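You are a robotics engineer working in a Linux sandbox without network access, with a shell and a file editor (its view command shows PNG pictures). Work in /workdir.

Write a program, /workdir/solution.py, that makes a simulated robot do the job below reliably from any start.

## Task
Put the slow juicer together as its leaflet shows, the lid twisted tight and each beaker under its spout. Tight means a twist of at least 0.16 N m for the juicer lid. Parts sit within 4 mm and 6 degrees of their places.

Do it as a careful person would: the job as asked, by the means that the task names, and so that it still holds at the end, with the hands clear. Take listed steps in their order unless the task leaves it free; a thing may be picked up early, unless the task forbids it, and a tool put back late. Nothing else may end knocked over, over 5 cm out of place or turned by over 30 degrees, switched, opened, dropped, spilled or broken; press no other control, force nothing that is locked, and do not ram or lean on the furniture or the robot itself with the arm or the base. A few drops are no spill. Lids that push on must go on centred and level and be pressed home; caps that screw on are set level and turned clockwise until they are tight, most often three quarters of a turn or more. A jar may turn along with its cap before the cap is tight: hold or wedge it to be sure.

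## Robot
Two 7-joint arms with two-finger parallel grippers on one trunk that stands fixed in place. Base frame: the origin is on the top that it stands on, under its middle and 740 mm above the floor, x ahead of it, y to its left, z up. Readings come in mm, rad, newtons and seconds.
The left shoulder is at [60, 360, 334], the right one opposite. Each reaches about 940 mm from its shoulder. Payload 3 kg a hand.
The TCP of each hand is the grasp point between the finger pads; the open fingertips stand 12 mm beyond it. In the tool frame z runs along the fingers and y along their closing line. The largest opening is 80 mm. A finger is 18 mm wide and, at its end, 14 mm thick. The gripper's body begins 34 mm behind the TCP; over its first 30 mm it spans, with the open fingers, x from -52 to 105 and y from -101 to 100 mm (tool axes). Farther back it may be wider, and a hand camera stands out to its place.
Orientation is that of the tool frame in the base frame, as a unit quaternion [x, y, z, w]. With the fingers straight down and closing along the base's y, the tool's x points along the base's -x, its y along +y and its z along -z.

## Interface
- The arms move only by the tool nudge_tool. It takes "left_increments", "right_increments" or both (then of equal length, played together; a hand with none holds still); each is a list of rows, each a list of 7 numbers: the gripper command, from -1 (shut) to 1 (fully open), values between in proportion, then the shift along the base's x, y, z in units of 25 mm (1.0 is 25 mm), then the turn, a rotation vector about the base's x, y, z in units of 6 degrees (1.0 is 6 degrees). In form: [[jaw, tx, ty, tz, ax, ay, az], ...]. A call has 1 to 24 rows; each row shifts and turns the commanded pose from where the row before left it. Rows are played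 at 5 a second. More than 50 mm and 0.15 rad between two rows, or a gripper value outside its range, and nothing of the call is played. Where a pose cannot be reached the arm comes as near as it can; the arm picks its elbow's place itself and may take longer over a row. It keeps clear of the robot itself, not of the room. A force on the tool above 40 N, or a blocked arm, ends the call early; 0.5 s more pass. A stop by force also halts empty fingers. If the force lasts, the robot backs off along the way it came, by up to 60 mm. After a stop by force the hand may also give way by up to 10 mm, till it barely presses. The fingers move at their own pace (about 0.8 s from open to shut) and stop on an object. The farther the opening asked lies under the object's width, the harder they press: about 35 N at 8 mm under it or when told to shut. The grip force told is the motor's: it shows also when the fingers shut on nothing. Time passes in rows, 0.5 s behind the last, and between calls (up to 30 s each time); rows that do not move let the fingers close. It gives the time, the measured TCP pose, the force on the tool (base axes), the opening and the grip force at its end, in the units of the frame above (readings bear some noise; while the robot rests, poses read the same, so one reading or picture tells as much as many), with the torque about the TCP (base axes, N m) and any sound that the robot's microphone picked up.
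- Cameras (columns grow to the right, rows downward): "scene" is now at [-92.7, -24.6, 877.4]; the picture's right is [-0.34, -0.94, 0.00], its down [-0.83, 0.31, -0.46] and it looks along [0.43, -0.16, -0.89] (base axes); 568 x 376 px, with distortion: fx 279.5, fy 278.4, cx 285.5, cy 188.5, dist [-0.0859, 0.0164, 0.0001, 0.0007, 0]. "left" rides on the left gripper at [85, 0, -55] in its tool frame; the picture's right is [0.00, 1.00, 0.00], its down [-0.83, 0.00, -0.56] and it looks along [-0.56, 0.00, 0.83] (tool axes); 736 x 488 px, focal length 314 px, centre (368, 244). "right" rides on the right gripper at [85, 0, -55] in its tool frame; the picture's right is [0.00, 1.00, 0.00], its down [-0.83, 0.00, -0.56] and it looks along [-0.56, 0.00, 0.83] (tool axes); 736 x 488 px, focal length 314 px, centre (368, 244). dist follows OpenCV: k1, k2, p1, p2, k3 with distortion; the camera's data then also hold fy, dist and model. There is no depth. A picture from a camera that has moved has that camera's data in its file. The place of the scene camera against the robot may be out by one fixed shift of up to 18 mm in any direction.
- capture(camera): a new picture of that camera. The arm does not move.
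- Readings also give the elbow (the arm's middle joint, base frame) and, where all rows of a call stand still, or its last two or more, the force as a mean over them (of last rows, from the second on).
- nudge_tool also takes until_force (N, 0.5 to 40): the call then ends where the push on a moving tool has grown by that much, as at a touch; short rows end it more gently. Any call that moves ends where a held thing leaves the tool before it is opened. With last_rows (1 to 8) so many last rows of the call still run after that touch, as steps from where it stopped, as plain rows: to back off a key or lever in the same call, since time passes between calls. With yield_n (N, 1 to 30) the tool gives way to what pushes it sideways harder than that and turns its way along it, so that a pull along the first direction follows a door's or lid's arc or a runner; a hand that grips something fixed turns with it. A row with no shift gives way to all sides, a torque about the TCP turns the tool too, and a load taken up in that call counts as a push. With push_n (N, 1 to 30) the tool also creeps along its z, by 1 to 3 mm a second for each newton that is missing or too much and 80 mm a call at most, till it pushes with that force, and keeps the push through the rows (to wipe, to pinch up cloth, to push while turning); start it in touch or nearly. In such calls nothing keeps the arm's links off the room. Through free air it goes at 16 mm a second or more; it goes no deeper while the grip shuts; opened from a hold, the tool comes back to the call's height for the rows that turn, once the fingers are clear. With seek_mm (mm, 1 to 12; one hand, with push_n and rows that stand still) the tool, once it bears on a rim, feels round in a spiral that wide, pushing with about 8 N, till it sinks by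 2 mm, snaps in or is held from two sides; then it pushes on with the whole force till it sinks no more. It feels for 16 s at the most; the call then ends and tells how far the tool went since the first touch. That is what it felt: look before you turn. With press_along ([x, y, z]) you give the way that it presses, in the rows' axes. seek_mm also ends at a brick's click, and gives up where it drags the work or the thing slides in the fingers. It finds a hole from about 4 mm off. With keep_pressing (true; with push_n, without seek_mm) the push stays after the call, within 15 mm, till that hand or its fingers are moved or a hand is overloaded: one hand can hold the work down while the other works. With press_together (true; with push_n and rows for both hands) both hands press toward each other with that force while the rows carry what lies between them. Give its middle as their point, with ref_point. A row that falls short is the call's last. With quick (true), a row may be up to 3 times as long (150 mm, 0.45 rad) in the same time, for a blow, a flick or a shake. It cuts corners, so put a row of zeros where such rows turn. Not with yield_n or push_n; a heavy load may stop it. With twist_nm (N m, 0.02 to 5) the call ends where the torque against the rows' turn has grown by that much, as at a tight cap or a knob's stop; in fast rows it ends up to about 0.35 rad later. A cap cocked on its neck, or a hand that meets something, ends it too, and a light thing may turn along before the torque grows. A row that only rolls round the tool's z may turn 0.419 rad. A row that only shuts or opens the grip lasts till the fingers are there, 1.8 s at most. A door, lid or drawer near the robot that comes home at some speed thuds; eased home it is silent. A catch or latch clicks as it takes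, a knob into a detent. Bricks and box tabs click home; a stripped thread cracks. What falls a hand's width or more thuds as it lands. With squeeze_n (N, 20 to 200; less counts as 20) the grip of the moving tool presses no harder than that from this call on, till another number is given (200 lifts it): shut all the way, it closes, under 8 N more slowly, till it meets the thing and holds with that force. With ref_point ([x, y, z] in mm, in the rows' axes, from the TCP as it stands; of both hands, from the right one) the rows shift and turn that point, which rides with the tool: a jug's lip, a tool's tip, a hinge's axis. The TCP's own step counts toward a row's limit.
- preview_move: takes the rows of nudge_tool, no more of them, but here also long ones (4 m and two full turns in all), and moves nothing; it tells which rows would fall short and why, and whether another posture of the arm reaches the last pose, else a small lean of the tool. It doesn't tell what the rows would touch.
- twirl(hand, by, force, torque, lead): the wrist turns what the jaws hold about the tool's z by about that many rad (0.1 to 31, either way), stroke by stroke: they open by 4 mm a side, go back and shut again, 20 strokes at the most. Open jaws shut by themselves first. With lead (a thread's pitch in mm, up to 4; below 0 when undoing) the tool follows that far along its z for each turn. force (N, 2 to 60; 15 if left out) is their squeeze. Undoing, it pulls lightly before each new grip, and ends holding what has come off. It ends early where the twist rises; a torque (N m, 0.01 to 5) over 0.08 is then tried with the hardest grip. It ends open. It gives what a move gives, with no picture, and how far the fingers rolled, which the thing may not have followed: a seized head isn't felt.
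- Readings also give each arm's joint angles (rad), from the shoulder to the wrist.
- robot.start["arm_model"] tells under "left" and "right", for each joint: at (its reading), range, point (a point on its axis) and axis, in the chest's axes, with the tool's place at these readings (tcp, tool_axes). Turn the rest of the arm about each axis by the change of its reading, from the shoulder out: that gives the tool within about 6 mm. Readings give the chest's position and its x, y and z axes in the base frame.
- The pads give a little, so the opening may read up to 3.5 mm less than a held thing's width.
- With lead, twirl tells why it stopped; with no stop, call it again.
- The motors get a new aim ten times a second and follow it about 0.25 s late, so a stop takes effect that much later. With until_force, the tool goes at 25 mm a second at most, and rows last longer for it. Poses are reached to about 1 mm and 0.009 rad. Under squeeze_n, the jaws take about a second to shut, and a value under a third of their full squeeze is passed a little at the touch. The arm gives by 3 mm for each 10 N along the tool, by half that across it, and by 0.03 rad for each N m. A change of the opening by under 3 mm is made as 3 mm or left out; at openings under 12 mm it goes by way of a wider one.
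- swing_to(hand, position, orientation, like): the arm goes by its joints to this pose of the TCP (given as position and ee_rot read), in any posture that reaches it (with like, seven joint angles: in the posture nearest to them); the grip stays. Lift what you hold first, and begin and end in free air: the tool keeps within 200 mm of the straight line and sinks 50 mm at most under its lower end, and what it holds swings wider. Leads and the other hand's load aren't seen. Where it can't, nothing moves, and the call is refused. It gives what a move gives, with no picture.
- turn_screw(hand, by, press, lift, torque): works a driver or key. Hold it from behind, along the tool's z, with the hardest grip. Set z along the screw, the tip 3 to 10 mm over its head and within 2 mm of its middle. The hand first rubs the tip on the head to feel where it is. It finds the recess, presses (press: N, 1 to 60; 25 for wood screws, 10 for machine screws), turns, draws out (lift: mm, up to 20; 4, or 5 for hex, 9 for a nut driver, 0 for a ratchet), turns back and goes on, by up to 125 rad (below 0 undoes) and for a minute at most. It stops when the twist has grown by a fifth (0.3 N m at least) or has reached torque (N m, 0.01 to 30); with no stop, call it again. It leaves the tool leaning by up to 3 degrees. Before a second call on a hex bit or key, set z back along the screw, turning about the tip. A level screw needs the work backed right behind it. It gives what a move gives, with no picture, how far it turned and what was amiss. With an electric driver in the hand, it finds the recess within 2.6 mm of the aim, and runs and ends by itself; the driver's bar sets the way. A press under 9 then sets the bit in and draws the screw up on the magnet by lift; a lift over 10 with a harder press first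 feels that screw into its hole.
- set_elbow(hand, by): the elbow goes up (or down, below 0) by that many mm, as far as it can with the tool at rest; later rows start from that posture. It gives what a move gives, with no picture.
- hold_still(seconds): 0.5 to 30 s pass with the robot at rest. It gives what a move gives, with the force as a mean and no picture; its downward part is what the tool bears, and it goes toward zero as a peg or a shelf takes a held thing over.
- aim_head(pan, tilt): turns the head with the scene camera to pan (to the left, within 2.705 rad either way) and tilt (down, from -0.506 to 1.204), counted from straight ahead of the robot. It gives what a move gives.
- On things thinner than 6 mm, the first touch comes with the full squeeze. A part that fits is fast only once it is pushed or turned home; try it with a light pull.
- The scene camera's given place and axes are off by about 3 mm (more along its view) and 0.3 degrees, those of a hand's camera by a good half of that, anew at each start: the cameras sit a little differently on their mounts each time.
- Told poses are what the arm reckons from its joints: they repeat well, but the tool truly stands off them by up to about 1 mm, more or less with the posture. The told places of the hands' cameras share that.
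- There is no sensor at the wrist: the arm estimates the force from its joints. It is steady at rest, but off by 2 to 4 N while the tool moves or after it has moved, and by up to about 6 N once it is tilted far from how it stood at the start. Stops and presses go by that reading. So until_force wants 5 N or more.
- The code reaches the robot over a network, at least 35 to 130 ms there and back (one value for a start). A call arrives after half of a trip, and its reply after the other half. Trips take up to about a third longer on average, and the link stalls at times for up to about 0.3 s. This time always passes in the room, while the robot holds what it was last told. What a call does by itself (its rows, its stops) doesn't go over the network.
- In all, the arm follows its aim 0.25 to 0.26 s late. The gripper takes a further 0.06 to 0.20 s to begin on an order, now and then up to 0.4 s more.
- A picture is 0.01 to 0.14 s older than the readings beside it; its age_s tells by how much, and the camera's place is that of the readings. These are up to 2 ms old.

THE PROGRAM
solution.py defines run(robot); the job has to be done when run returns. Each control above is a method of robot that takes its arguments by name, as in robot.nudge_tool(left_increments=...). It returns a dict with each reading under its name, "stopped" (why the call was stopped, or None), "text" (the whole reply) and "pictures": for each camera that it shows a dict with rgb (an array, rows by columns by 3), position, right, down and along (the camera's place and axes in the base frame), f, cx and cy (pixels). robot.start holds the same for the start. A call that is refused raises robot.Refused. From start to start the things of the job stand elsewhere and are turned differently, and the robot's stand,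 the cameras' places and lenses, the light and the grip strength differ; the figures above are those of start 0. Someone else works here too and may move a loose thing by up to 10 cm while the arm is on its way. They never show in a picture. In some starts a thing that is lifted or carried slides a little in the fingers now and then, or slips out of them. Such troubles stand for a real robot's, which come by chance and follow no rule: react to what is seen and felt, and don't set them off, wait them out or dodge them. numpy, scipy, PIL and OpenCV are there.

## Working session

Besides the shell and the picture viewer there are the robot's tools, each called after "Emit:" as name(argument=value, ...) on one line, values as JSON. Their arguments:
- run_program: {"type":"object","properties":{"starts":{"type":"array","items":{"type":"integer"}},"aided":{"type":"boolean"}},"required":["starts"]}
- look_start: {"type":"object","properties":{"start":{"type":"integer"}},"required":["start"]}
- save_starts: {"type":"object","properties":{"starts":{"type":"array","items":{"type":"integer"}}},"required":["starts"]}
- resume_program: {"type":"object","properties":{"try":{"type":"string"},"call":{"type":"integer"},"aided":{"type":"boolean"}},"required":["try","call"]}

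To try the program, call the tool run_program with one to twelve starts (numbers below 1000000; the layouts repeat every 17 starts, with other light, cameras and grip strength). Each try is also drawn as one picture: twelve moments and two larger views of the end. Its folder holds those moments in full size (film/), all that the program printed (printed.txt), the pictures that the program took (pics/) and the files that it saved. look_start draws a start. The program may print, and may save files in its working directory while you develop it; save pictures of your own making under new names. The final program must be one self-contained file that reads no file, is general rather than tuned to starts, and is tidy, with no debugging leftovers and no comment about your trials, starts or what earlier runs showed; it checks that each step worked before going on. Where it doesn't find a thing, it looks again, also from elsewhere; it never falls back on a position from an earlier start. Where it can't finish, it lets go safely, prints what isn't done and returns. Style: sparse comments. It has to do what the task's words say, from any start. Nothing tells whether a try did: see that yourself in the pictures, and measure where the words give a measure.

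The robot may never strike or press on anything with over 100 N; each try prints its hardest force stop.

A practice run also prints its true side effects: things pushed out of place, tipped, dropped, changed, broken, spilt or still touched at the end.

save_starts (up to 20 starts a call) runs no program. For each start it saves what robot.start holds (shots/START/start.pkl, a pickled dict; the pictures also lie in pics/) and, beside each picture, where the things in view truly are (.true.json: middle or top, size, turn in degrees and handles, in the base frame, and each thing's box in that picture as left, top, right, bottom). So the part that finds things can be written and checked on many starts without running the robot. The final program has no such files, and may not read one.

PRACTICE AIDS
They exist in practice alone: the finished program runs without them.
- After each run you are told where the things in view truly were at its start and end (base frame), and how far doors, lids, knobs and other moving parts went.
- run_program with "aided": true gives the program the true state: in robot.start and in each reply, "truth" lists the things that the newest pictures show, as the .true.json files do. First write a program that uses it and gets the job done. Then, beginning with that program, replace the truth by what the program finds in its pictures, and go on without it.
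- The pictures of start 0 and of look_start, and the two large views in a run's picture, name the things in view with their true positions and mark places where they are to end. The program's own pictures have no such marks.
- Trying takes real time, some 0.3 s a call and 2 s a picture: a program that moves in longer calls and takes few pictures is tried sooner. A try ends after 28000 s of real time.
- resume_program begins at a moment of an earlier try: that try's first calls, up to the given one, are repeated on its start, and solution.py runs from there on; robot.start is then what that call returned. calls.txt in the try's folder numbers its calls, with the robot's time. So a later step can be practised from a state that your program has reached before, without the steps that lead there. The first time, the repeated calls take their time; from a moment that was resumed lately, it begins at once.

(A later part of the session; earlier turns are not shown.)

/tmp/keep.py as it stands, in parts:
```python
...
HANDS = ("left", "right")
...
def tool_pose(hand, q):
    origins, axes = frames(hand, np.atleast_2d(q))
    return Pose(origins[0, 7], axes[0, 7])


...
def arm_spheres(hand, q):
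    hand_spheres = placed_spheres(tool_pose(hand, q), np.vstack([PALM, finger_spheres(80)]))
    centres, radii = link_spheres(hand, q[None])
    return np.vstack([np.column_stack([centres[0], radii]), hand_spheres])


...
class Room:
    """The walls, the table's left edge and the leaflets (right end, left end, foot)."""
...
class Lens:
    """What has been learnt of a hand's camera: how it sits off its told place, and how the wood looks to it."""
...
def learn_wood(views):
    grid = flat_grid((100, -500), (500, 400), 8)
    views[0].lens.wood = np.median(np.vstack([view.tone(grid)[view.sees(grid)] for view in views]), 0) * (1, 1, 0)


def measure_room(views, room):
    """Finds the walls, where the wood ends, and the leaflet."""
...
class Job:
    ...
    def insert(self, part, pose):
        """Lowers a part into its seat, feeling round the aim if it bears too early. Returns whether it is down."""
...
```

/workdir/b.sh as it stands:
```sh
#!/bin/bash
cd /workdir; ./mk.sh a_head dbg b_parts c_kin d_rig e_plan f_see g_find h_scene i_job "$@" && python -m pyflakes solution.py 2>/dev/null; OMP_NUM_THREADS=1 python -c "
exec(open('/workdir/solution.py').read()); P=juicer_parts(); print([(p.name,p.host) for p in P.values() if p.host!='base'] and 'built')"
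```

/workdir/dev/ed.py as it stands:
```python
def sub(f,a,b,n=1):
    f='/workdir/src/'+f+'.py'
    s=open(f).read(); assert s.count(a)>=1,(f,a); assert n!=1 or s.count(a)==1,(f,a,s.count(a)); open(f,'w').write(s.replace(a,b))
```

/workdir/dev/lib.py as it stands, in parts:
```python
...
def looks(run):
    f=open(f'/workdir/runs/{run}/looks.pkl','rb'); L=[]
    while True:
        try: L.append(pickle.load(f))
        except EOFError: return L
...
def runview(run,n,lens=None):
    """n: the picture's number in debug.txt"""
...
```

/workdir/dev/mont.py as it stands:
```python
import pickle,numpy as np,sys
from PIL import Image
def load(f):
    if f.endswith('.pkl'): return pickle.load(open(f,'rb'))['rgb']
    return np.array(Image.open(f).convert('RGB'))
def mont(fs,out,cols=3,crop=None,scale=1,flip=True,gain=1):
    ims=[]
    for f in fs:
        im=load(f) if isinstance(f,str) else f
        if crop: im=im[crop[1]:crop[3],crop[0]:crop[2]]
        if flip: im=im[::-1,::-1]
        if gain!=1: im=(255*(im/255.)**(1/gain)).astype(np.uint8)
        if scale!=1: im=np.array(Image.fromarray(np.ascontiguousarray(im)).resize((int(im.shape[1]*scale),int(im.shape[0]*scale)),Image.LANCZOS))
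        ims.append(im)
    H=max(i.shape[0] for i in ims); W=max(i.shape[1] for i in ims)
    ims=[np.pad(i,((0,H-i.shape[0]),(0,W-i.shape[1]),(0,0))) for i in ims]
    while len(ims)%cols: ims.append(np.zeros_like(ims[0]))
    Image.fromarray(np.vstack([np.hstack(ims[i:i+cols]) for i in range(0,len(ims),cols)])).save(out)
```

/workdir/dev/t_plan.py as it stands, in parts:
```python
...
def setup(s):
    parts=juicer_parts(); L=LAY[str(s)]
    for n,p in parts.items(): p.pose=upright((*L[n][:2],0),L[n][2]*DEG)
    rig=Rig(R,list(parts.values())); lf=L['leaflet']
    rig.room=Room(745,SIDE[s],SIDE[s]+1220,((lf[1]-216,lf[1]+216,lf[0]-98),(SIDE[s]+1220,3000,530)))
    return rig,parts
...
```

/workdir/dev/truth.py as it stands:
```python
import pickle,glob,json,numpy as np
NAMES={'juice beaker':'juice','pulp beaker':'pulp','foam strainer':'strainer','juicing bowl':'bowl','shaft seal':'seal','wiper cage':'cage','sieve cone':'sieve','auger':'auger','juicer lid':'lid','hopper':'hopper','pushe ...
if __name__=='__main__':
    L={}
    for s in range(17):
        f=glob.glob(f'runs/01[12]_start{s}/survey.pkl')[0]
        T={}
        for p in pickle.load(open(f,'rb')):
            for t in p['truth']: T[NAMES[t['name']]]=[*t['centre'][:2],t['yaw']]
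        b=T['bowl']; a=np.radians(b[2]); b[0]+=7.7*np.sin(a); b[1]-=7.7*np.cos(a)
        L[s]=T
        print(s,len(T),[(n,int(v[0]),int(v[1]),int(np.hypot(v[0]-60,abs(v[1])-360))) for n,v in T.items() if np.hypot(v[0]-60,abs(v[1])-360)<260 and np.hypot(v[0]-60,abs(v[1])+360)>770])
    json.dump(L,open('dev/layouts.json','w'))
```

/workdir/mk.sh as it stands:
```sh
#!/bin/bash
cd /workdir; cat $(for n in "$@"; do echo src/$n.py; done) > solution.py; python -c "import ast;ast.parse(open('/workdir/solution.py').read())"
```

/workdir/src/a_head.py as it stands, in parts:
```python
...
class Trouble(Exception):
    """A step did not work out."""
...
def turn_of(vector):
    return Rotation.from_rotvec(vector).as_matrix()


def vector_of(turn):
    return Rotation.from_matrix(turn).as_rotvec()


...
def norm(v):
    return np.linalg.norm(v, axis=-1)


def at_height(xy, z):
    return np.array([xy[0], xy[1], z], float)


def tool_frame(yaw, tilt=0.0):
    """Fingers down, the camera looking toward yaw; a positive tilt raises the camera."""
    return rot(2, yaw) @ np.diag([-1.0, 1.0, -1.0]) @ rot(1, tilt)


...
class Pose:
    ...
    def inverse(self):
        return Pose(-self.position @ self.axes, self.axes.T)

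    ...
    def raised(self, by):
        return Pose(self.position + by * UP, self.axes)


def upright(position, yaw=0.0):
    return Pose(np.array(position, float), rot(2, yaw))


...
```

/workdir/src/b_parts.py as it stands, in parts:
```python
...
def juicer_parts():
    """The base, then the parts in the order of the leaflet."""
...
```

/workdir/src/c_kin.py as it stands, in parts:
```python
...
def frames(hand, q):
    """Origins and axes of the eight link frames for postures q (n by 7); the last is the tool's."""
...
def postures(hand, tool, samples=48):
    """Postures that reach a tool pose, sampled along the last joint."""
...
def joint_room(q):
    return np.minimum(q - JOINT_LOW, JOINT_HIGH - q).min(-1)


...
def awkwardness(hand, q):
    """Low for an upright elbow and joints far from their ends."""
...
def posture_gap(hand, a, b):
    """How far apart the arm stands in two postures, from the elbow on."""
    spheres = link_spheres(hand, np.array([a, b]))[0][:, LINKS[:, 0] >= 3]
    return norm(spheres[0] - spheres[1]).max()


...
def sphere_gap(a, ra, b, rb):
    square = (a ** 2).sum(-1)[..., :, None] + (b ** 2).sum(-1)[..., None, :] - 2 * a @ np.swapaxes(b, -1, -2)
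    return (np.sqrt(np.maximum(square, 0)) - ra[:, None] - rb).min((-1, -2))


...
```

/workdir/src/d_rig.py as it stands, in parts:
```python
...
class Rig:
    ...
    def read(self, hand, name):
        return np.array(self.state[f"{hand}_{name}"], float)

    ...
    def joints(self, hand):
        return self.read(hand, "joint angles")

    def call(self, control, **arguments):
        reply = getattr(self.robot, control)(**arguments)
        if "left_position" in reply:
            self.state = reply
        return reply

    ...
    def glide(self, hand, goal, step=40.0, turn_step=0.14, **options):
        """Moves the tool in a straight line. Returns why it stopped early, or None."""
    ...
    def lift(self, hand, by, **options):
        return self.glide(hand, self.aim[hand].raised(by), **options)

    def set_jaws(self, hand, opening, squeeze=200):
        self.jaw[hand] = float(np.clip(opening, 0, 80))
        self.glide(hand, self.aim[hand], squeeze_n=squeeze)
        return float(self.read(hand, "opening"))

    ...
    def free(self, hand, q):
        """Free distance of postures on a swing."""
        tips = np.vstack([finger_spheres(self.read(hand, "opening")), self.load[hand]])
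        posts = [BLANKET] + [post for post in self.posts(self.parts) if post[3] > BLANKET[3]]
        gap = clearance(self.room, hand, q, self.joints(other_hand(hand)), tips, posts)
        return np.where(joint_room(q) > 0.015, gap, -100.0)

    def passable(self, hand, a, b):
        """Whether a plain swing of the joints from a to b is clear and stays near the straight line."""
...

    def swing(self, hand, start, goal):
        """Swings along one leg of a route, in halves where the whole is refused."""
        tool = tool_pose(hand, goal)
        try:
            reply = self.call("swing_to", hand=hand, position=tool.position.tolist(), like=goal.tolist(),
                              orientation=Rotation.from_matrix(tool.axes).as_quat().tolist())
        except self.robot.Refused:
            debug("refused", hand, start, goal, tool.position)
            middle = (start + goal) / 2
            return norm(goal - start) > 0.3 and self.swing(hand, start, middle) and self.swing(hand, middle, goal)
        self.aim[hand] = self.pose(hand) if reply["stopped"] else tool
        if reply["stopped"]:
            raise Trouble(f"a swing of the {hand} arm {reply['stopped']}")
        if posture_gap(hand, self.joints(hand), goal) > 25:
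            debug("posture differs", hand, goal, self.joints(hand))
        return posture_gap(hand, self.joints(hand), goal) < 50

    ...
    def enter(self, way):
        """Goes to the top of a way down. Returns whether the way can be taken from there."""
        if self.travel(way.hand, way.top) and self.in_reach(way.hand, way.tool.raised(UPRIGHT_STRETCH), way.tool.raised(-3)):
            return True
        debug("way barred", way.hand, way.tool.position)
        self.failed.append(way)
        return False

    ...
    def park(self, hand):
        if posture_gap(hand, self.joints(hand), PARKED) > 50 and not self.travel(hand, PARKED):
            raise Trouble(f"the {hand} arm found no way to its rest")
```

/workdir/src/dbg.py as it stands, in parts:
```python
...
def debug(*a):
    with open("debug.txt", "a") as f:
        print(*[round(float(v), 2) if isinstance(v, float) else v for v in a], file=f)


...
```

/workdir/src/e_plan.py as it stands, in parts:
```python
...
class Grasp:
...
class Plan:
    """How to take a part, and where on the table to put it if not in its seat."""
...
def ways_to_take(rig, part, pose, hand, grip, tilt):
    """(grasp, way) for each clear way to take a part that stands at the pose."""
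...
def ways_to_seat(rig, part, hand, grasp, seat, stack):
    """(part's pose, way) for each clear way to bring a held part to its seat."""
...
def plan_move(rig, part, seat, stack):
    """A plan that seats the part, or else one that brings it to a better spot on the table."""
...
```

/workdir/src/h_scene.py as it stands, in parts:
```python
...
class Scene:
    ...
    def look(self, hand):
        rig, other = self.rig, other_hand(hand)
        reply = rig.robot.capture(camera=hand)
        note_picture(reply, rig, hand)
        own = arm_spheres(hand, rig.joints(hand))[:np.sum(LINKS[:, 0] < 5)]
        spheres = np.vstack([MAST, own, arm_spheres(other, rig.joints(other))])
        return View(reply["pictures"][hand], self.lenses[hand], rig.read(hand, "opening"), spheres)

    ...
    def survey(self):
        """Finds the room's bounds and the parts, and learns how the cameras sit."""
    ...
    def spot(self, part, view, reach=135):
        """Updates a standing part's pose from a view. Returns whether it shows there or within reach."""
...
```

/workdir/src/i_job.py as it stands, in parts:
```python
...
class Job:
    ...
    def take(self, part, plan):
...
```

Emit:
resume_program(try="029_start4", call=119, aided=true)

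```text
start 4: the program ran to its end; ended at 199 s after 0 calls; force stops 0; side effects: jc strainer is still touched; picture: runs/031_start4/film.png
truly, at the start (base frame, mm): juicer base middle [409.0, -72.0, 67.0], turned -97.0 degrees; juice beaker middle [462.0, 340.0, 38.0], turned 77.0 degrees; foam strainer middle [310.0, 442.0, 12.0], turned 172.0 degrees; pulp beaker middle [378.0, 330.0, 40.0], turned -90.0 degrees; shaft seal middle [272.0, 352.0, 5.0], turned -11.0 degrees; wiper cage middle [187.0, 203.0, 29.0], turned 67.0 degrees; pusher middle [302.0, -318.0, 41.0], turned 175.0 degrees; sieve cone middle [216.0, -100.0, 35.0], turned 64.0 degrees; auger middle [301.0, -399.0, 37.0], turned -106.0 degrees; juicing bowl middle [393.0, 207.0, 25.0], turned 176.0 degrees; hopper middle [474.0, -546.0, 18.0], turned -109.0 degrees; juicer lid middle [430.0, -332.0, 46.0], turned 106.0 degrees; juicer leaflet middle [636.0, 185.0, 133.0], turned -90.0 degrees
truly, at the end (base frame, mm): juicer base middle [409.0, -72.0, 67.0], turned -97.0 degrees; juice beaker middle [395.0, -174.0, 45.0], turned 144.0 degrees; foam strainer middle [608.0, 190.0, 382.0], turned 20.0 degrees; pulp beaker middle [422.0, 30.0, 47.0], turned 68.0 degrees; shaft seal middle [272.0, 352.0, 5.0], turned -11.0 degrees; wiper cage middle [187.0, 203.0, 29.0], turned 67.0 degrees; pusher middle [302.0, -318.0, 41.0], turned 175.0 degrees; sieve cone middle [216.0, -100.0, 35.0], turned 64.0 degrees; auger middle [301.0, -399.0, 37.0], turned -106.0 degrees; juicing bowl middle [393.0, 207.0, 25.0], turned 176.0 degrees; hopper middle [474.0, -546.0, 18.0], turned -109.0 degrees; juicer lid middle [430.0, -332.0, 46.0], turned 106.0 degrees; juicer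 leaflet middle [636.0, 185.0, 133.0], turned -90.0 degrees
time: 199.3
left_position: [593.0, 196.1, 390.3]
left_ee_rot: [-0.129, 0.887, -0.327, 0.298]
left_force: [1.6, -2.3, -0.2]
left_torque: [0.31, 0.13, 0.06]
left_opening: 58.7
left_grasp_force: 19.8
left_joint angles: [0.344, -0.237, 0.002, 2.412, 1.29, 0.279, -0.517]
left_elbow: [66.0, 358.0, 661.1]
right_position: [397.2, -360.3, 671.4]
right_ee_rot: [-0.001, 1.0, -0.002, 0.003]
right_force: [0.4, -0.8, 0.3]
right_torque: [0.25, -0.02, -0.11]
right_opening: 69.0
right_grasp_force: 0.2
right_joint angles: [-0.019, -0.482, 0.012, 1.653, 0.003, 1.965, -0.01]
right_elbow: [-13.2, -358.1, 651.9]
chest position: [-0.0, 0.2, 334.0]
chest axes: [[1.0, -0.0001, 0.0], [0.0001, 1.0, 0.0], [0.0, 0.0, 1.
```

```bash
cd /workdir && cat > solution.py <<'E'
def run(robot):
    s=robot.start
    print(s['time'],s['stopped'],s['left_position'],s['left_joint angles'],s['left_ee_rot'])
E
cat runs/030_start4/calls.txt | tail -5; cat > /tmp/q.py <<'E'
from PIL import Image
import glob
f=sorted(glob.glob('/workdir/runs/030_start4/film/*')); print(f[-4:])
ims=[Image.open(x).convert('RGB') for x in f[-3:]]
W=sum(i.width for i in ims); M=Image.new('RGB',(W,max(i.height for i in ims))); x=0
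for i in ims: M.paste(i,(x,0)); x+=i.width
M.thumbnail((1500,1500)); M.save('/tmp/show.png')
E
python3 /tmp/q.py
```

```text
116 195.0 s capture
117 196.9 s swing_to
118 198.1 s swing_to
119 199.3 s swing_to
120 201.7 s swing_to
['/workdir/runs/030_start4/film/08_131s.png', '/workdir/runs/030_start4/film/09_152s.png', '/workdir/runs/030_start4/film/10_188s.png', '/workdir/runs/030_start4/film/11_202s.png']
```

View /tmp/show.png

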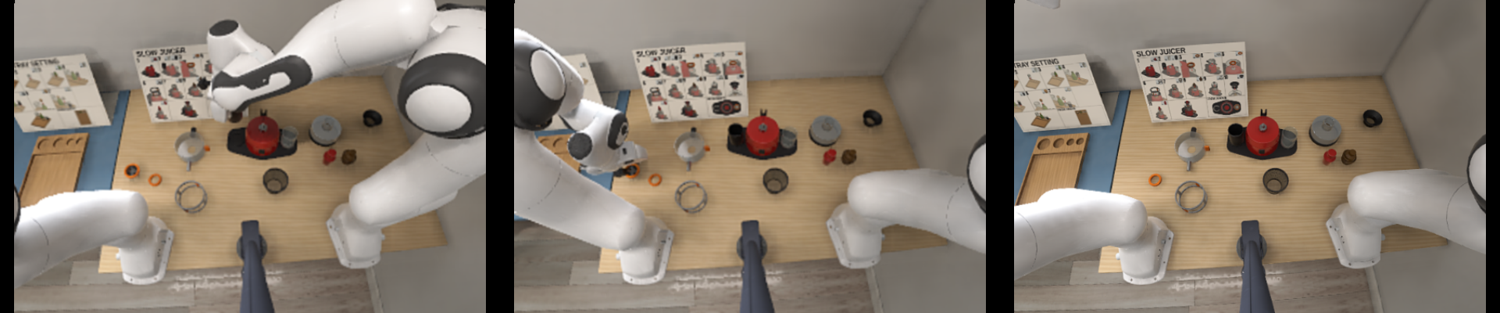

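Emit:
resume_program(try="029_start4", call=121, aided=true)

```text
start 4: the program ran to its end; ended at 204 s after 0 calls; force stops 1, the hardest at 40 N; side effects: jc strainer is still touched; picture: runs/032_start4/film.png
truly, at the start (base frame, mm): juicer base middle [409.0, -72.0, 67.0], turned -97.0 degrees; juice beaker middle [462.0, 340.0, 38.0], turned 77.0 degrees; foam strainer middle [310.0, 442.0, 12.0], turned 172.0 degrees; pulp beaker middle [378.0, 330.0, 40.0], turned -90.0 degrees; shaft seal middle [272.0, 352.0, 5.0], turned -11.0 degrees; wiper cage middle [187.0, 203.0, 29.0], turned 67.0 degrees; pusher middle [302.0, -318.0, 41.0], turned 175.0 degrees; sieve cone middle [216.0, -100.0, 35.0], turned 64.0 degrees; auger middle [301.0, -399.0, 37.0], turned -106.0 degrees; juicing bowl middle [393.0, 207.0, 25.0], turned 176.0 degrees; hopper middle [474.0, -546.0, 18.0], turned -109.0 degrees; juicer lid middle [430.0, -332.0, 46.0], turned 106.0 degrees; juicer leaflet middle [636.0, 185.0, 133.0], turned -90.0 degrees
truly, at the end (base frame, mm): juicer base middle [409.0, -72.0, 67.0], turned -97.0 degrees; juice beaker middle [395.0, -174.0, 45.0], turned 144.0 degrees; foam strainer middle [569.0, 171.0, 451.0], turned -50.0 degrees; pulp beaker middle [422.0, 30.0, 47.0], turned 68.0 degrees; shaft seal middle [272.0, 352.0, 5.0], turned -11.0 degrees; wiper cage middle [187.0, 203.0, 29.0], turned 67.0 degrees; pusher middle [302.0, -318.0, 41.0], turned 175.0 degrees; sieve cone middle [216.0, -100.0, 35.0], turned 64.0 degrees; auger middle [301.0, -399.0, 37.0], turned -106.0 degrees; juicing bowl middle [393.0, 207.0, 25.0], turned 176.0 degrees; hopper middle [474.0, -546.0, 18.0], turned -109.0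 degrees; juicer lid middle [430.0, -332.0, 46.0], turned 106.0 degrees; juicer leaflet middle [636.0, 185.0, 133.0], turned -90.0 degrees
204.3 stopped (left hand): the force on the tool passed its limit at 40 N (the readings are from after the stop); the commanded pose is now the measured one [574.0, 180.3, 465.7] [0.182, 0.298, -0.026, 1.34, 0.44, 2.019, -0.555] [0.368, 0.871, -0.256, -0.203]
```

```bash
cd /workdir && cp /tmp/keep.py solution.py && cat > /tmp/q.py <<'E'
import sys; sys.path.insert(0,'/workdir/dev')
from lib import *
np.set_printoptions(precision=2,suppress=True)
a=np.array([0.18,-0.463,-0.325,1.993,0.771,1.41,0.283]); b=np.array([0.182,0.298,-0.026,1.34,0.44,2.019,-0.555])
for t in np.arange(0,1.6,.1):
    q=a+t*(b-a); S=arm_spheres('left',q); i=(S[:,0]+S[:,3]).argmax(); print(round(t,1),tool_pose('left',q).position,'xmax',round(S[i,0]+S[i,3]),i,S[i])
for run in ('029_start4','029_start2','029_start9','029_start10'):
    lens={h:Lens() for h in HANDS}; L=looks(run); vs=[runview(run,n,lens[L[n-1]['hand']]) for n in range(1,11)]
    for h in HANDS: learn_wood([v for v in vs if v.hand==h])
    R=Room(); measure_room(vs,R); print(R)
E
python3 /tmp/q.py
```

```text
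0.0 [511.92 318.89 626.98] xmax 553 33 [535.68 318.45 722.97  17.  ]
0.1 [522.8  300.85 615.21] xmax 567 54 [547.81 357.53 653.3   19.  ]
0.2 [532.68 283.43 601.86] xmax 583 54 [564.   333.79 643.94  19.  ]
0.3 [541.49 266.79 587.16] xmax 598 54 [578.66 310.14 632.19  19.  ]
0.4 [549.21 251.06 571.37] xmax 614 28 [567.38 404.51 764.07  47.  ]
0.5 [555.85 236.37 554.73] xmax 642 28 [594.99 378.14 753.17  47.  ]
0.6 [561.44 222.79 537.45] xmax 668 28 [621.14 351.93 739.36  47.  ]
0.7 [566.02 210.38 519.73] xmax 693 28 [645.62 326.15 722.88  47.  ]
0.8 [569.68 199.19 501.75] xmax 715 28 [668.32 301.07 703.99  47.  ]
0.9 [572.49 189.25 483.65] xmax 736 28 [689.12 276.92 682.96  47.  ]
1.0 [574.54 180.55 465.56] xmax 755 28 [707.96 253.91 660.05  47.  ]
1.1 [575.9  173.12 447.57] xmax 772 28 [724.85 232.24 635.53  47.  ]
1.2 [576.67 166.93 429.74] xmax 787 28 [739.78 212.08 609.64  47.  ]
1.3 [576.89 161.98 412.12] xmax 800 28 [752.8  193.59 582.61  47.  ]
1.4 [576.64 158.27 394.73] xmax 811 28 [763.98 176.89 554.63  47.  ]
1.5 [575.96 155.77 377.58] xmax 820 28 [773.39 162.09 525.88  47.  ]
Room(front=np.float64(744.0), side=np.float64(-694.0), edge=np.float64(526.0), leaflets=[(np.float64(-29.065814918917823), np.float64(402.9341850810822), np.float64(539.4868093899628)), (np.float64(526.0), 3000.0, np.float64(529.0))])
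Room(front=np.float64(744.0), side=np.float64(-594.0), edge=np.float64(626.0), leaflets=[(np.float64(71.60524782754885), np.float64(503.60524782754885), np.float64(539.8999805815619)), (np.float64(626.0), 3000.0, np.float64(529.0))])
Room(front=np.float64(740.0), side=np.float64(-594.0), edge=np.float64(626.0), leaflets=[(np.float64(69.93813848073711), np.float64(501.9381384807371), np.float64(538.9072077211057)), (np.float64(626.0), 3000.0, np.float64(525.0))])
Room(front=np.float64(748.0), side=np.float64(-794.0), edge=np.float64(426.0), leaflets=[(np.float64(-126.86636462886707), np.float64(305.1336353711329), np.float64(526.3279539664942)), (np.float64(426.0), 3000.0, np.float64(533.0))])
```

```bash
cd /workdir && cat > /tmp/q.py <<'E'
import sys; sys.path.insert(0,'/workdir/dev'); sys.argv=['x']
exec(open('dev/t_plan.py').read().split("if __name__")[0])
np.set_printoptions(precision=2,suppress=True)
rig,parts=setup(4); base=parts['base']; stack=[base]
for n in ('juice','pulp'): parts[n].pose=base.pose@upright(parts[n].seat); stack.append(parts[n])
p=parts['strainer']; seat=base.pose@upright(p.seat)
pl=plan_move(rig,p,seat,stack); print(pl.take.top,pl.take.cost); p.pose=None
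a=np.array([0.18,-0.463,-0.325,1.993,0.771,1.41,0.283]); b=np.array([0.182,0.298,-0.026,1.34,0.44,2.019,-0.555])
print('dir',b-a)
for pose,w in ways_to_seat(rig,p,'left',pl.grasp,seat,stack)[:4]:
    print(w.top,w.cost,'dir',w.top-a,tool_pose('left',w.top).position)
    t=np.linspace(0,1,11)[:,None]; q=a+t*(w.top-a); print(rig.free('left',q).round(), rig.passable('left',a,w.top))
    tcp=frames('left',q)[0][:,7]; print(norm(tcp-tcp[0]-t*(tcp[-1]-tcp[0])).round())
E
python3 /tmp/q.py
```

```text
[-1.   -0.29  0.51  2.8  -2.66 -0.37 -0.53] 1.9162775545735178
dir [ 0.    0.76  0.3  -0.65 -0.33  0.61 -0.84]
[ 0.36  0.4   0.64  2.08 -0.23  0.51 -3.45] 0.9783015719570205 dir [ 0.18  0.86  0.97  0.08 -1.   -0.9  -3.73] [ 396.72 -174.32  198.92]
[133. 133. 123.  82.  64.  69.  94.  97. 125.  85.  86.] True
[  0.  41.  75. 100. 117. 125. 123. 110.  86.  49.   0.]
[ 0.49  0.62  0.68  1.66 -0.54  1.27 -0.34] 1.0364786149265481 dir [ 0.31  1.08  1.01 -0.34 -1.31 -0.14 -0.62] [ 396.7  -172.16  198.92]
[133. 133. 133. 118. 105. 107. 119. 133. 115.  91.  86.] True
[ 0. 34. 60. 78. 88. 92. 88. 78. 59. 33.  0.]
[ 0.6   0.59  0.52  1.63 -0.38  1.27 -0.18] 1.1167842232740766 dir [ 0.42  1.05  0.85 -0.36 -1.16 -0.14 -0.46] [ 396.42 -172.16  198.92]
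[133. 133. 133. 119. 104. 104. 116. 133. 130. 101.  86.] True
[ 0. 33. 59. 77. 88. 91. 87. 76. 58. 33.  0.]
[ 0.68  0.52  0.44  1.72 -0.45  1.17 -0.64] 1.146017909558335 dir [ 0.5   0.98  0.77 -0.28 -1.22 -0.24 -0.92] [ 396.98 -172.23  198.92]
[133. 133. 133. 125. 113. 110. 114. 129. 129.  95.  86.] True
[ 0. 33. 59. 77. 88. 92. 89. 79. 61. 35.  0.]
```

```bash
cd /workdir && cat > src/x_t.py <<'E'

def run(robot):
    rig=Rig(robot,[]); np.set_printoptions(precision=2,suppress=True)
    def go(goal):
        tool=tool_pose('left',goal)
        try:
            r=rig.call("swing_to", hand='left', position=tool.position.tolist(), like=goal.tolist(), orientation=Rotation.from_matrix(tool.axes).as_quat().tolist())
            print('->',goal,rig.joints('left'),r['time'],r['stopped'],[l for l in r['text'].split('\n') if not l.startswith(('left_','right_','chest','head','time'))])
        except robot.Refused as e: print('refused',goal,e)
    a=rig.joints('left'); g=np.array([0.36,0.4,0.64,2.08,-0.23,0.51,-3.45])
    go((a+g)/2); go(g); go(a)
    s=np.array([0.517,-0.333,-0.613,2.824,2.519,-0.396,0.723]); m=np.array([0.344,-0.237,0.002,2.412,1.29,0.279,-0.517])
    go(m); go((s+m)/2); go(m); go(a)
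    go(g)
E
./mk.sh a_head dbg b_parts c_kin d_rig x_t
```

```text
(no output)
```

Emit:
resume_program(try="029_start4", call=120, aided=true)

```text
start 4: the program ran to its end; ended at 223 s after 8 calls; force stops 0; side effects: jc strainer is still touched; picture: runs/033_start4/film.png
truly, at the start (base frame, mm): juicer base middle [409.0, -72.0, 67.0], turned -97.0 degrees; juice beaker middle [462.0, 340.0, 38.0], turned 77.0 degrees; foam strainer middle [310.0, 442.0, 12.0], turned 172.0 degrees; pulp beaker middle [378.0, 330.0, 40.0], turned -90.0 degrees; shaft seal middle [272.0, 352.0, 5.0], turned -11.0 degrees; wiper cage middle [187.0, 203.0, 29.0], turned 67.0 degrees; pusher middle [302.0, -318.0, 41.0], turned 175.0 degrees; sieve cone middle [216.0, -100.0, 35.0], turned 64.0 degrees; auger middle [301.0, -399.0, 37.0], turned -106.0 degrees; juicing bowl middle [393.0, 207.0, 25.0], turned 176.0 degrees; hopper middle [474.0, -546.0, 18.0], turned -109.0 degrees; juicer lid middle [430.0, -332.0, 46.0], turned 106.0 degrees; juicer leaflet middle [636.0, 185.0, 133.0], turned -90.0 degrees
truly, at the end (base frame, mm): juicer base middle [409.0, -72.0, 67.0], turned -97.0 degrees; juice beaker middle [395.0, -174.0, 45.0], turned 144.0 degrees; foam strainer middle [554.0, 175.0, 452.0], turned -53.0 degrees; pulp beaker middle [422.0, 30.0, 47.0], turned 68.0 degrees; shaft seal middle [272.0, 352.0, 5.0], turned -11.0 degrees; wiper cage middle [187.0, 203.0, 29.0], turned 67.0 degrees; pusher middle [302.0, -318.0, 41.0], turned 175.0 degrees; sieve cone middle [216.0, -100.0, 35.0], turned 64.0 degrees; auger middle [301.0, -399.0, 37.0], turned -106.0 degrees; juicing bowl middle [393.0, 207.0, 25.0], turned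 176.0 degrees; hopper middle [474.0, -546.0, 18.0], turned -109.0 degrees; juicer lid middle [430.0, -332.0, 46.0], turned 106.0 degrees; juicer leaflet middle [636.0, 185.0, 133.0], turned -90.0 degrees
-> [ 0.27 -0.03  0.16  2.04  0.27  0.96 -1.58] [ 0.42 -0.03  0.01  2.04  0.27  0.96 -1.58] 204.9 None []
-> [ 0.36  0.4   0.64  2.08 -0.23  0.51 -3.45] [ 0.33  0.41  0.67  2.08 -0.26  0.51 -3.43] 208.2 None []
-> [ 0.18 -0.46 -0.33  1.99  0.77  1.41  0.28] [ 0.25  0.45  0.17  1.2   0.05  2.05 -0.94] 212.4 stopped (left hand): the arm was blocked; the commanded pose is now the measured one ['the left wrist leant on something, up to 88 N', 'stops so far: 1', 'stopped (left hand): the arm was blocked; the commanded pose is now the measured one']
-> [ 0.34 -0.24  0.    2.41  1.29  0.28 -0.52] [ 0.25  0.41  0.18  1.27  0.08  2.03 -0.92] 214.2 stopped (left hand): the arm was blocked (hand on something outside); the commanded pose is now the measured one ['the left wrist leant on something, up to 34 N', 'hardest press of base, trunk or arm so far: 34 N', 'stops so far: 2', 'stopped (left hand): the arm was blocked (hand on something outside); the commanded pose is now the measured one']
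refused [ 0.43 -0.29 -0.31  2.62  1.9  -0.06  0.1 ] it found no way there; nothing moved
-> [ 0.34 -0.24  0.    2.41  1.29  0.28 -0.52] [ 0.33 -0.24  0.02  2.41  1.31  0.28 -0.53] 217.5 None ['hardest press of base, trunk or arm so far: 34 N', 'stops so far: 2']
-> [ 0.18 -0.46 -0.33  1.99  0.77  1.41  0.28] [ 0.17 -0.46 -0.32  1.99  0.78  1.42  0.28] 220.0 None ['hardest press of base, trunk or arm so far: 34 N', 'stops so far: 2']
-> [ 0.36  0.4   0.64  2.08 -0.23  0.51 -3.45] [ 0.18  0.25 -0.03  1.4   0.43  2.01 -0.56] 223.4 stopped (left hand): the arm was blocked (hand on something outside); the commanded pose is now the measured one ['the left wrist leant on something, up to 77 N', 'hardest press of base, trunk or arm so far: 56 N', 'stops so far: 3', 'stopped (left hand): the arm was blocked (hand on something outside); the commanded pose is now the measured one']
```

```bash
cd /workdir && cat > /tmp/q.py <<'E'
import sys; sys.path.insert(0,'/workdir/dev')
from lib import *
np.set_printoptions(precision=2,suppress=True,linewidth=200)
link=np.r_[LINKS[:,0],np.full(len(PALM),8),np.full(8,9)]
def rep(a,b):
    G=[];T=[];R=[]
    A,B=tool_pose('left',a),tool_pose('left',b); rv=vector_of(B.axes@A.axes.T)
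    for t in np.linspace(0,1,13):
        q=a+t*(b-a); S=arm_spheres('left',q); h=S[link>=8]; f=S[(link==5)|(link==4)][:-2]
        G.append(sphere_gap(h[:,:3],h[:,3],f[:,:3],f[:,3])); P=tool_pose('left',q); T.append(np.degrees(np.arccos(-P.axes[2,2])))
        R.append(norm(vector_of(P.axes@(turn_of(t*rv)@A.axes).T))/DEG)
    print(' gap ',np.round(G),'\n tilt',np.round(T),'\n dev ',np.round(R))
a=np.array([0.18,-0.463,-0.325,1.993,0.771,1.41,0.283]); g=np.array([0.36,0.4,0.64,2.08,-0.23,0.51,-3.45])
s=np.array([0.517,-0.333,-0.613,2.824,2.519,-0.396,0.723]); m=np.array([0.344,-0.237,0.002,2.412,1.29,0.279,-0.517])
print('detour');rep(a,g);print('refused');rep(s,m);print('refused');rep((s+m)/2,m); print('ok'); rep(m,a)
E
python3 /tmp/q.py
```

```text
detour
 gap  [122. 135. 131. 123. 121. 125. 135. 149. 165. 173. 169. 157. 146.] 
 tilt [53. 45. 38. 32. 26. 21. 17. 14. 12. 11. 12. 13. 15.] 
 dev  [  0.  26.  54.  82. 111. 141. 171. 158. 127.  96.  64.  32.   0.]
refused
 gap  [138. 140. 143. 146. 148. 151. 150. 148. 147. 145. 144. 142. 141.] 
 tilt [15. 21. 27. 32. 37. 41. 44. 47. 50. 51. 53. 53. 52.] 
 dev  [0. 2. 4. 5. 6. 6. 6. 6. 5. 4. 3. 1. 0.]
refused
 gap  [150. 149. 148. 148. 147. 146. 145. 145. 144. 143. 142. 141. 141.] 
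 tilt [44. 46. 47. 49. 50. 51. 51. 52. 53. 53. 53. 53. 52.] 
 dev  [0. 0. 0. 1. 1. 1. 1. 1. 1. 1. 0. 0. 0.]
ok
 gap  [141. 142. 144. 146. 147. 149. 151. 151. 147. 141. 135. 128. 122.] 
 tilt [52. 54. 56. 57. 58. 58. 59. 58. 58. 57. 56. 55. 53.] 
 dev  [0. 3. 5. 6. 8. 8. 9. 8. 7. 6. 5. 2. 0.]
```

```bash
cd /workdir && cat > src/x_t.py <<'E'

import json
def run(robot):
    parts=juicer_parts(); parts['base'].pose=upright((408,-181,0),np.pi/2)
    rig=Rig(robot,list(parts.values())); rig.room=Room(640,-700,426,((-130,305,520),(426,3000,520)))
    for h in ('left','right'): rig.park(h)
    h='right'; out=[]; R=np.random.default_rng(5)
    while len(out)<260:
        a=rig.joints(h)
        tool=Pose(np.array([R.uniform(120,480),R.uniform(-520,100),R.uniform(200,480)]),tool_frame(R.uniform(0,6.28),R.choice([0,0,15,-15,30,-30,45])*DEG))
        q=postures(h,tool); q=q[joint_room(q)>.06]
        if len(q): q=q[rig.free(h,q)>25]
        if not len(q): continue
        c=awkwardness(h,q)
        if R.random()<.3: c=c+5*(q[:,5]>0)
        if c.min()>9: continue
        g=q[c.argmin()]
        if R.random()<.6: g=a+(g-a)*R.uniform(.2,1)
        if not rig.passable(h,a,g) or rig.free(h,g[None])[0]<20: continue
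        tool=tool_pose(h,g); t0=robot.hold_still(seconds=.5)['time']
        try:
            r=rig.call("swing_to", hand=h, position=tool.position.tolist(), like=g.tolist(), orientation=Rotation.from_matrix(tool.axes).as_quat().tolist())
            out.append(dict(a=a.tolist(),g=g.tolist(),e=rig.joints(h).tolist(),dt=r['time']-t0,stopped=r['stopped']))
        except robot.Refused as e: out.append(dict(a=a.tolist(),g=g.tolist(),refused=str(e)))
    json.dump(out,open('legs.json','w'))
E
./mk.sh a_head dbg b_parts c_kin d_rig x_t
```

```text
(no output)
```

Emit:
run_program(starts=[10], aided=true)

```text
start 10: the program ran to its end; ended at 1018 s after 522 calls; force stops 0; side effects: none; picture: runs/034_start10/film.png
truly, at the start (base frame, mm): juicer base middle [408.0, -181.0, 67.0], turned 90.0 degrees; juice beaker middle [433.0, 309.0, 38.0], turned 66.0 degrees; foam strainer middle [174.0, 237.0, 12.0], turned -49.0 degrees; pulp beaker middle [278.0, 295.0, 40.0], turned 151.0 degrees; shaft seal middle [224.0, -75.0, 5.0], turned -157.0 degrees; wiper cage middle [231.0, 90.0, 29.0], turned -116.0 degrees; pusher middle [252.0, -290.0, 41.0], turned 144.0 degrees; sieve cone middle [248.0, -195.0, 35.0], turned -93.0 degrees; auger middle [271.0, -559.0, 37.0], turned 160.0 degrees; juicing bowl middle [440.0, 90.0, 25.0], turned -90.0 degrees; hopper middle [538.0, -629.0, 18.0], turned 13.0 degrees; juicer lid middle [441.0, -464.0, 46.0], turned -167.0 degrees; juicer leaflet middle [621.0, 91.0, 133.0], turned -90.0 degrees
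truly, at the end (base frame, mm): juicer base middle [408.0, -181.0, 67.0], turned 90.0 degrees; juice beaker middle [433.0, 309.0, 38.0], turned 66.0 degrees; foam strainer middle [174.0, 237.0, 12.0], turned -49.0 degrees; pulp beaker middle [278.0, 295.0, 40.0], turned 151.0 degrees; shaft seal middle [224.0, -75.0, 5.0], turned -157.0 degrees; wiper cage middle [231.0, 90.0, 29.0], turned -116.0 degrees; pusher middle [252.0, -290.0, 41.0], turned 144.0 degrees; sieve cone middle [248.0, -195.0, 35.0], turned -93.0 degrees; auger middle [271.0, -559.0, 37.0], turned 160.0 degrees; juicing bowl middle [440.0, 90.0, 25.0], turned -90.0 degrees; hopper middle [538.0, -629.0, 18.0], turned 13.0 degrees; juicer lid middle [441.0, -464.0, 46.0], turned -167.0 degrees; juicer leaflet middle [621.0, 91.0, 133.0], turned -90.0 degrees
```

```bash
cd /workdir && cat > dev/legs.py <<'E'
import sys; sys.path.insert(0,'/workdir/dev')
from lib import *
np.set_printoptions(precision=2,suppress=True,linewidth=200)
D=json.load(open(sys.argv[1])); h='right'
X=[]
for d in D:
    a,g=np.array(d['a']),np.array(d['g']); t=np.linspace(0,1,25)[:,None]; o,ax=frames(h,a+t*(g-a)); tcp=o[:,7]; A=ax[:,7]
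    d['len']=norm(np.diff(tcp,axis=0)).sum(); d['rot']=sum(norm(vector_of(A[i+1]@A[i].T)) for i in range(24)); d['net']=norm(vector_of(A[-1]@A[0].T))
    d['mx']=np.abs(g-a).max(); d['dev']=norm(tcp-tcp[0]-t*(tcp[-1]-tcp[0])).max(); d['tilt']=np.degrees(np.arccos(-A[:,2,2]))
    d['gap']=posture_gap(h,np.array(d['e']),g) if 'e' in d else -1
ok=[d for d in D if 'dt' in d]
F=np.array([[d['mx'],1] for d in ok]); y=np.array([d['dt'] for d in ok]); w=np.ones(len(y))
for _ in range(20):
    c=np.linalg.lstsq(F*w[:,None],y*w,rcond=None)[0]; w=1/(1+((y-F@c)/.15)**2)
print(c,len(ok),len(D),np.percentile(y-F@c,[5,25,50,75,95]))
for d in D:
    r=d.get('dt',0)-c@[d['mx'],1]
    if 'refused' in d or r>.45 or d['gap']>25:
        print('REF' if 'refused' in d else 'dt+%.1f'%r,'gap %.0f mx %.1f len %.0f rot %.1f net %.1f dev %.0f tilt %.0f/%.0f/%.0f'%(d['gap'],d['mx'],d['len'],d['rot'],d['net'],d['dev'],d['tilt'][0],d['tilt'].max(),d['tilt'][-1]),np.array(d['a'])[[1,3,4,5,6]],np.array(d['g'])[[1,3,4,5,6]])
E
python3 dev/legs.py runs/034_start10/legs.json
```

```text
[1.32 0.86] 260 260 [-0.09 -0.03  0.    0.06  0.27]
dt+-0.0 gap 26 mx 4.0 len 359 rot 5.3 net 1.2 dev 91 tilt 45/45/3 [-0.53  2.93  1.21  0.46  1.22] [-0.95  2.96  0.93  1.05 -2.75]
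dt+0.5 gap 1 mx 1.1 len 593 rot 2.2 net 2.1 dev 132 tilt 15/49/47 [-0.92  2.77 -0.23  1.52 -0.48] [ 0.03  1.95 -0.79  1.53 -1.05]
dt+1.0 gap 6 mx 0.7 len 434 rot 1.7 net 1.7 dev 75 tilt 10/30/30 [-0.07  2.42 -0.13  0.65 -1.57] [-0.8   2.86  0.41  0.87 -1.33]
dt+0.7 gap 2 mx 0.7 len 128 rot 1.2 net 1.2 dev 9 tilt 30/30/10 [-0.81  2.86  0.39  0.86 -1.32] [-0.53  2.7   0.3   0.94 -2.05]
dt+0.8 gap 5 mx 0.6 len 285 rot 1.3 net 1.3 dev 41 tilt 9/20/20 [-0.79  2.82  0.33  0.96 -2.43] [-1.26  2.78  0.19  1.53 -1.83]/workdir/dev/legs.py:9: RuntimeWarning: invalid value encountered in arccos
  d['mx']=np.abs(g-a).max(); d['dev']=norm(tcp-tcp[0]-t*(tcp[-1]-tcp[0])).max(); d['tilt']=np.degrees(np.arccos(-A[:,2,2]))
```

```bash
cd /workdir && python3 - <<'E'
s=open('src/x_t.py').read()
a=s.index("    parts=juicer_parts()"); b=s.index("    h='right'")
s=s[:a]+'''    job=Job(robot); rig=job.rig; job.scene.survey(); part=job.parts['pusher']
    grasp,way=ways_to_take(rig,part,part.pose,'left',part.grips[0],0)[0]
    job.take(part,Plan(grasp,way)); rig.room.front=660
'''+s[b:].replace("h='right'","h='left'").replace('R.uniform(-520,100)','R.uniform(-100,520)').replace('<260','<200')
open('src/x_t.py','w').write(s)
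E
./b.sh x_t; sed -i "s/h='right'/h=sys.argv[2]/" dev/legs.py
```

```text
built
```

Emit:
run_program(starts=[10], aided=true)

```text
start 10: the program ran to its end; ended at 884 s after 455 calls; force stops 0; side effects: jc pusher is still touched; picture: runs/035_start10/film.png
truly, at the start (base frame, mm): juicer base middle [408.0, -181.0, 67.0], turned 90.0 degrees; juice beaker middle [433.0, 309.0, 38.0], turned 66.0 degrees; foam strainer middle [174.0, 237.0, 12.0], turned -49.0 degrees; pulp beaker middle [278.0, 295.0, 40.0], turned 151.0 degrees; shaft seal middle [224.0, -75.0, 5.0], turned -157.0 degrees; wiper cage middle [231.0, 90.0, 29.0], turned -116.0 degrees; pusher middle [252.0, -290.0, 41.0], turned 144.0 degrees; sieve cone middle [248.0, -195.0, 35.0], turned -93.0 degrees; auger middle [271.0, -559.0, 37.0], turned 160.0 degrees; juicing bowl middle [440.0, 90.0, 25.0], turned -90.0 degrees; hopper middle [538.0, -629.0, 18.0], turned 13.0 degrees; juicer lid middle [441.0, -464.0, 46.0], turned -167.0 degrees; juicer leaflet middle [621.0, 91.0, 133.0], turned -90.0 degrees
truly, at the end (base frame, mm): juicer base middle [408.0, -181.0, 67.0], turned 90.0 degrees; juice beaker middle [433.0, 309.0, 38.0], turned 66.0 degrees; foam strainer middle [174.0, 237.0, 12.0], turned -49.0 degrees; pulp beaker middle [278.0, 295.0, 40.0], turned 151.0 degrees; shaft seal middle [224.0, -75.0, 5.0], turned -157.0 degrees; wiper cage middle [231.0, 90.0, 29.0], turned -116.0 degrees; pusher middle [312.0, 89.0, 390.0], turned -102.0 degrees; sieve cone middle [248.0, -195.0, 35.0], turned -93.0 degrees; auger middle [271.0, -559.0, 37.0], turned 160.0 degrees; juicing bowl middle [440.0, 90.0, 25.0], turned -90.0 degrees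; hopper middle [538.0, -629.0, 18.0], turned 13.0 degrees; juicer lid middle [441.0, -464.0, 46.0], turned -167.0 degrees; juicer leaflet middle [621.0, 91.0, 133.0], turned -90.0 degrees
```

```bash
cd /workdir && python3 dev/legs.py runs/035_start10/legs.json left 2>&1 | cut -c1-200 | head -70
```

```text
/workdir/dev/legs.py:9: RuntimeWarning: invalid value encountered in arccos
  d['mx']=np.abs(g-a).max(); d['dev']=norm(tcp-tcp[0]-t*(tcp[-1]-tcp[0])).max(); d['tilt']=np.degrees(np.arccos(-A[:,2,2]))
[1.34 0.84] 199 200 [-0.08 -0.03  0.01  0.08  0.43]
dt+0.6 gap 12 mx 1.3 len 344 rot 1.2 net 0.9 dev 69 tilt 23/55/45 [-1.32  2.85 -0.37  1.67 -0.49] [-0.11  2.13 -0.45  1.6  -0.72]
dt+-0.1 gap 36 mx 2.2 len 213 rot 1.8 net 1.7 dev 20 tilt 28/28/0 [-0.79  2.71  0.76  1.   -1.25] [-1.3   2.96  0.91  1.41 -3.4 ]
dt+1.0 gap 3 mx 0.9 len 646 rot 2.1 net 2.1 dev 119 tilt 30/30/0 [-0.46  2.44 -0.19  0.77 -2.04] [-0.58  2.28 -0.07  1.44 -1.58]
dt+0.8 gap 2 mx 3.1 len 488 rot 2.4 net 2.4 dev 62 tilt 0/13/13 [-0.58  2.28 -0.08  1.43 -1.57] [-0.58  2.18  0.51  1.35  1.56]
REF gap -1 mx 3.6 len 219 rot 3.3 net 3.1 dev 36 tilt 29/30/30 [-0.85  2.58  0.63  1.69 -2.17] [-0.65  2.85  0.01  0.63  1.47]
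dt+1.0 gap 2 mx 0.5 len 334 rot 0.1 net 0.0 dev 38 tilt 0/2/0 [-0.84  2.54 -0.15  1.43 -0.24] [-0.36  2.44  0.12  1.05  0.25]
dt+1.8 gap 209 mx 1.2 len 402 rot 0.7 net 0.6 dev 87 tilt 0/30/30 [-0.36  2.44  0.11  1.05  0.25] [-1.59  2.79 -0.18  1.61  0.85]
dt+0.5 gap 1 mx 1.2 len 299 rot 2.6 net 2.6 dev 40 tilt 30/30/30 [-0.17  2.56  0.82  0.45  1.81] [-0.72  2.82  0.07  0.54  0.61]
dt+0.7 gap 3 mx 0.4 len 171 rot 0.8 net 0.8 dev 9 tilt 1/12/12 [-0.27  2.36  0.13  1.02 -1.84] [-0.37  2.39  0.05  1.3  -1.41]
dt+0.7 gap 2 mx 1.6 len 112 rot 1.2 net 1.1 dev 29 tilt 28/28/26 [-0.6   2.85  0.    0.4   0.17] [-0.53  2.42  0.76  1.11 -1.43]
dt+0.8 gap 2 mx 0.3 len 162 rot 0.5 net 0.5 dev 13 tilt 3/3/3 [-1.1   2.71 -0.16  1.57 -2.85] [-0.83  2.48 -0.    1.5  -3.05]
dt+0.7 gap 3 mx 2.5 len 118 rot 2.9 net 2.9 dev 12 tilt 3/28/28 [-0.83  2.49 -0.    1.5  -3.05] [-0.91  2.69  0.14  0.89 -0.56]
```

```bash
cd /workdir && cat >> dev/legs.py <<'E'
print('rot>3:',[(round(d['rot'],1),round(d['mx'],1),'REF' if 'refused' in d else round(d['dt']-c@[d['mx'],1],1)) for d in D if d['rot']>3.0])
print('wrist:',[(round(d['a'][5],1),round(d['g'][5],1),round(d['g'][4]-d['a'][4],1),'REF' if 'refused' in d else round(d['dt']-c@[d['mx'],1],1)) for d in D if min(d['a'][5],d['g'][5])<0.3])
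E
python3 dev/legs.py runs/035_start10/legs.json left 2>&1 | tail -2 | sed 's/np.float64//g'; python3 dev/legs.py runs/034_start10/legs.json right 2>&1 | tail -1 | sed 's/np.float64//g'
```

```text
rot>3: [((4.6), (3.3), (-0.0)), ((4.0), (4.4), (0.0)), ((3.8), (3.5), (-0.0)), ((4.3), (4.5), (0.0)), ((3.2), (2.6), (-0.1)), ((4.1), (3.6), (0.0)), ((3.0), (2.8), (0.0)), ((3.5), (2.8), (-0.0)), ((4.4), (3.6), (0.0)), ((3.2), (2.1), (-0.1)), ((4.6), (5.0), (0.1)), ((3.4), (2.8), (-0.0)), ((3.0), (2.7), (-0.0)), ((3.5), (3.2), (0.0)), ((3.8), (2.5), (0.2)), ((3.3), (3.6), 'REF'), ((3.5), (2.5), (0.4)), ((4.1), (3.5), (0.2)), ((3.4), (2.5), (-0.1)), ((4.3), (3.9), (0.0)), ((3.4), (3.2), (0.0)), ((3.3), (3.7), (0.0)), ((4.5), (3.8), (-0.1))]
wrist: []
wrist: [(1.0, -0.3, 2.9, (-0.1)), (-0.3, 0.5, -1.5, (-0.0)), (0.5, 0.1, 0.6, (-0.0)), (0.2, 1.2, -1.0, (0.0)), (1.0, -0.4, -2.5, (-0.0)), (-0.4, 0.7, 1.4, (-0.0))]
```

```bash
cd /workdir && python3 - <<'E'
exec(open('/workdir/dev/ed.py').read())
s=open('src/d_rig.py').read()
a=s.index('    def swing(self'); b=s.index('        try:\n            reply = self.call("swing_to"')
s=s[:a]+'''    def swing(self, hand, start, goal, longest=1.4):
        """Swings along one leg of a route, in pieces so short that the robot seeks no way of its own."""
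        tool, middle = tool_pose(hand, goal), (start + goal) / 2
        length = max(np.abs(goal - start).max(), norm(vector_of(tool.axes @ tool_pose(hand, start).axes.T)))
        if length > min(longest, 0.5 if min(start[5], goal[5]) < 0.35 else np.inf):
            return self.swing(hand, start, middle, longest) and self.swing(hand, middle, goal, longest)
        t0 = self.state["time"]
'''+s[b:]
s=s.replace('''            middle = (start + goal) / 2
            return norm(goal - start) > 0.3 and self.swing(hand, start, middle) and self.swing(hand, middle, goal)''','''            return length > 0.2 and self.swing(hand, start, goal, length * 0.7)''')
s=s.replace("        t0 = self.state[\"time\"]\n","")
s=s.replace('''        if reply["stopped"]:
            raise Trouble(f"a swing''','''        if reply["stopped"]:
            debug("swing stopped", hand, start.tolist(), goal.tolist(), self.joints(hand).tolist())
            raise Trouble(f"a swing''')
open('src/d_rig.py','w').write(s)
E
cat > src/x_t.py <<'E'

def run(robot):
    job=Job(robot); rig=job.rig; scene=job.scene; scene.survey(); part=job.parts['seal']; h='right'
    np.set_printoptions(precision=1)
    for dz,op in ((2.5,46),(.5,46),(.5,44),(.5,42),(2.5,44),(.5,46),(.5,44),(.5,40)):
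        grasp,way=ways_to_take(rig,part,part.pose,h,part.grips[0],0)[0]
        rig.set_jaws(h,68); rig.enter(way); scene.spot(part,scene.look(h)); tool=part.pose@grasp.tool
        rig.glide(h,tool.raised(10)); scene.spot(part,scene.look(h)); tool=part.pose@grasp.tool
        rig.glide(h,tool.raised(5)); st=rig.glide(h,tool.raised(-6),step=2,until_force=6); z0=rig.pose(h).position[2]; f0=rig.read(h,'force')[2]
        rig.glide(h,Pose(at_height(tool.position,12+dz),tool.axes))
        o=rig.set_jaws(h,op); gf=rig.read(h,'grasp_force'); z1=rig.pose(h).position[2]
        robot.hold_still(seconds=1); rig.call('hold_still',seconds=.5); o2=rig.read(h,'opening')
        scene.carried[part]=h,Grasp(grasp.grip,part.pose.inverse@rig.pose(h)); spot=part.pose; part.pose=None
        g0=scene.carried[part][1].tool.position
        rig.lift(h,40,step=10); res=[]
        for k in range(2):
            v=scene.look(h); res.append((round(float(rig.pose(h).position[2]-TRUE['seal'].position[2]-z1+.5),1),TRUE['seal'].tilt))
            if k==0:
                for _ in range(2): rig.lift(h,40); rig.lift(h,-40)
                rig.call('hold_still',seconds=15)
        print(dz,op,'touch z %.1f f %.1f'%(z0,f0),bool(st),'z %.1f opening %.1f %.1f force %.1f %.1f'%(z1,o,o2,gf,rig.read(h,'grasp_force')),res)
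        rig.lift(h,-36,step=4,until_force=6); rig.set_jaws(h,68); scene.carried.pop(part); rig.lift(h,130); part.pose=spot
        scene.spot(part,scene.look(h))
E
./b.sh x_t
```

```text
built
```

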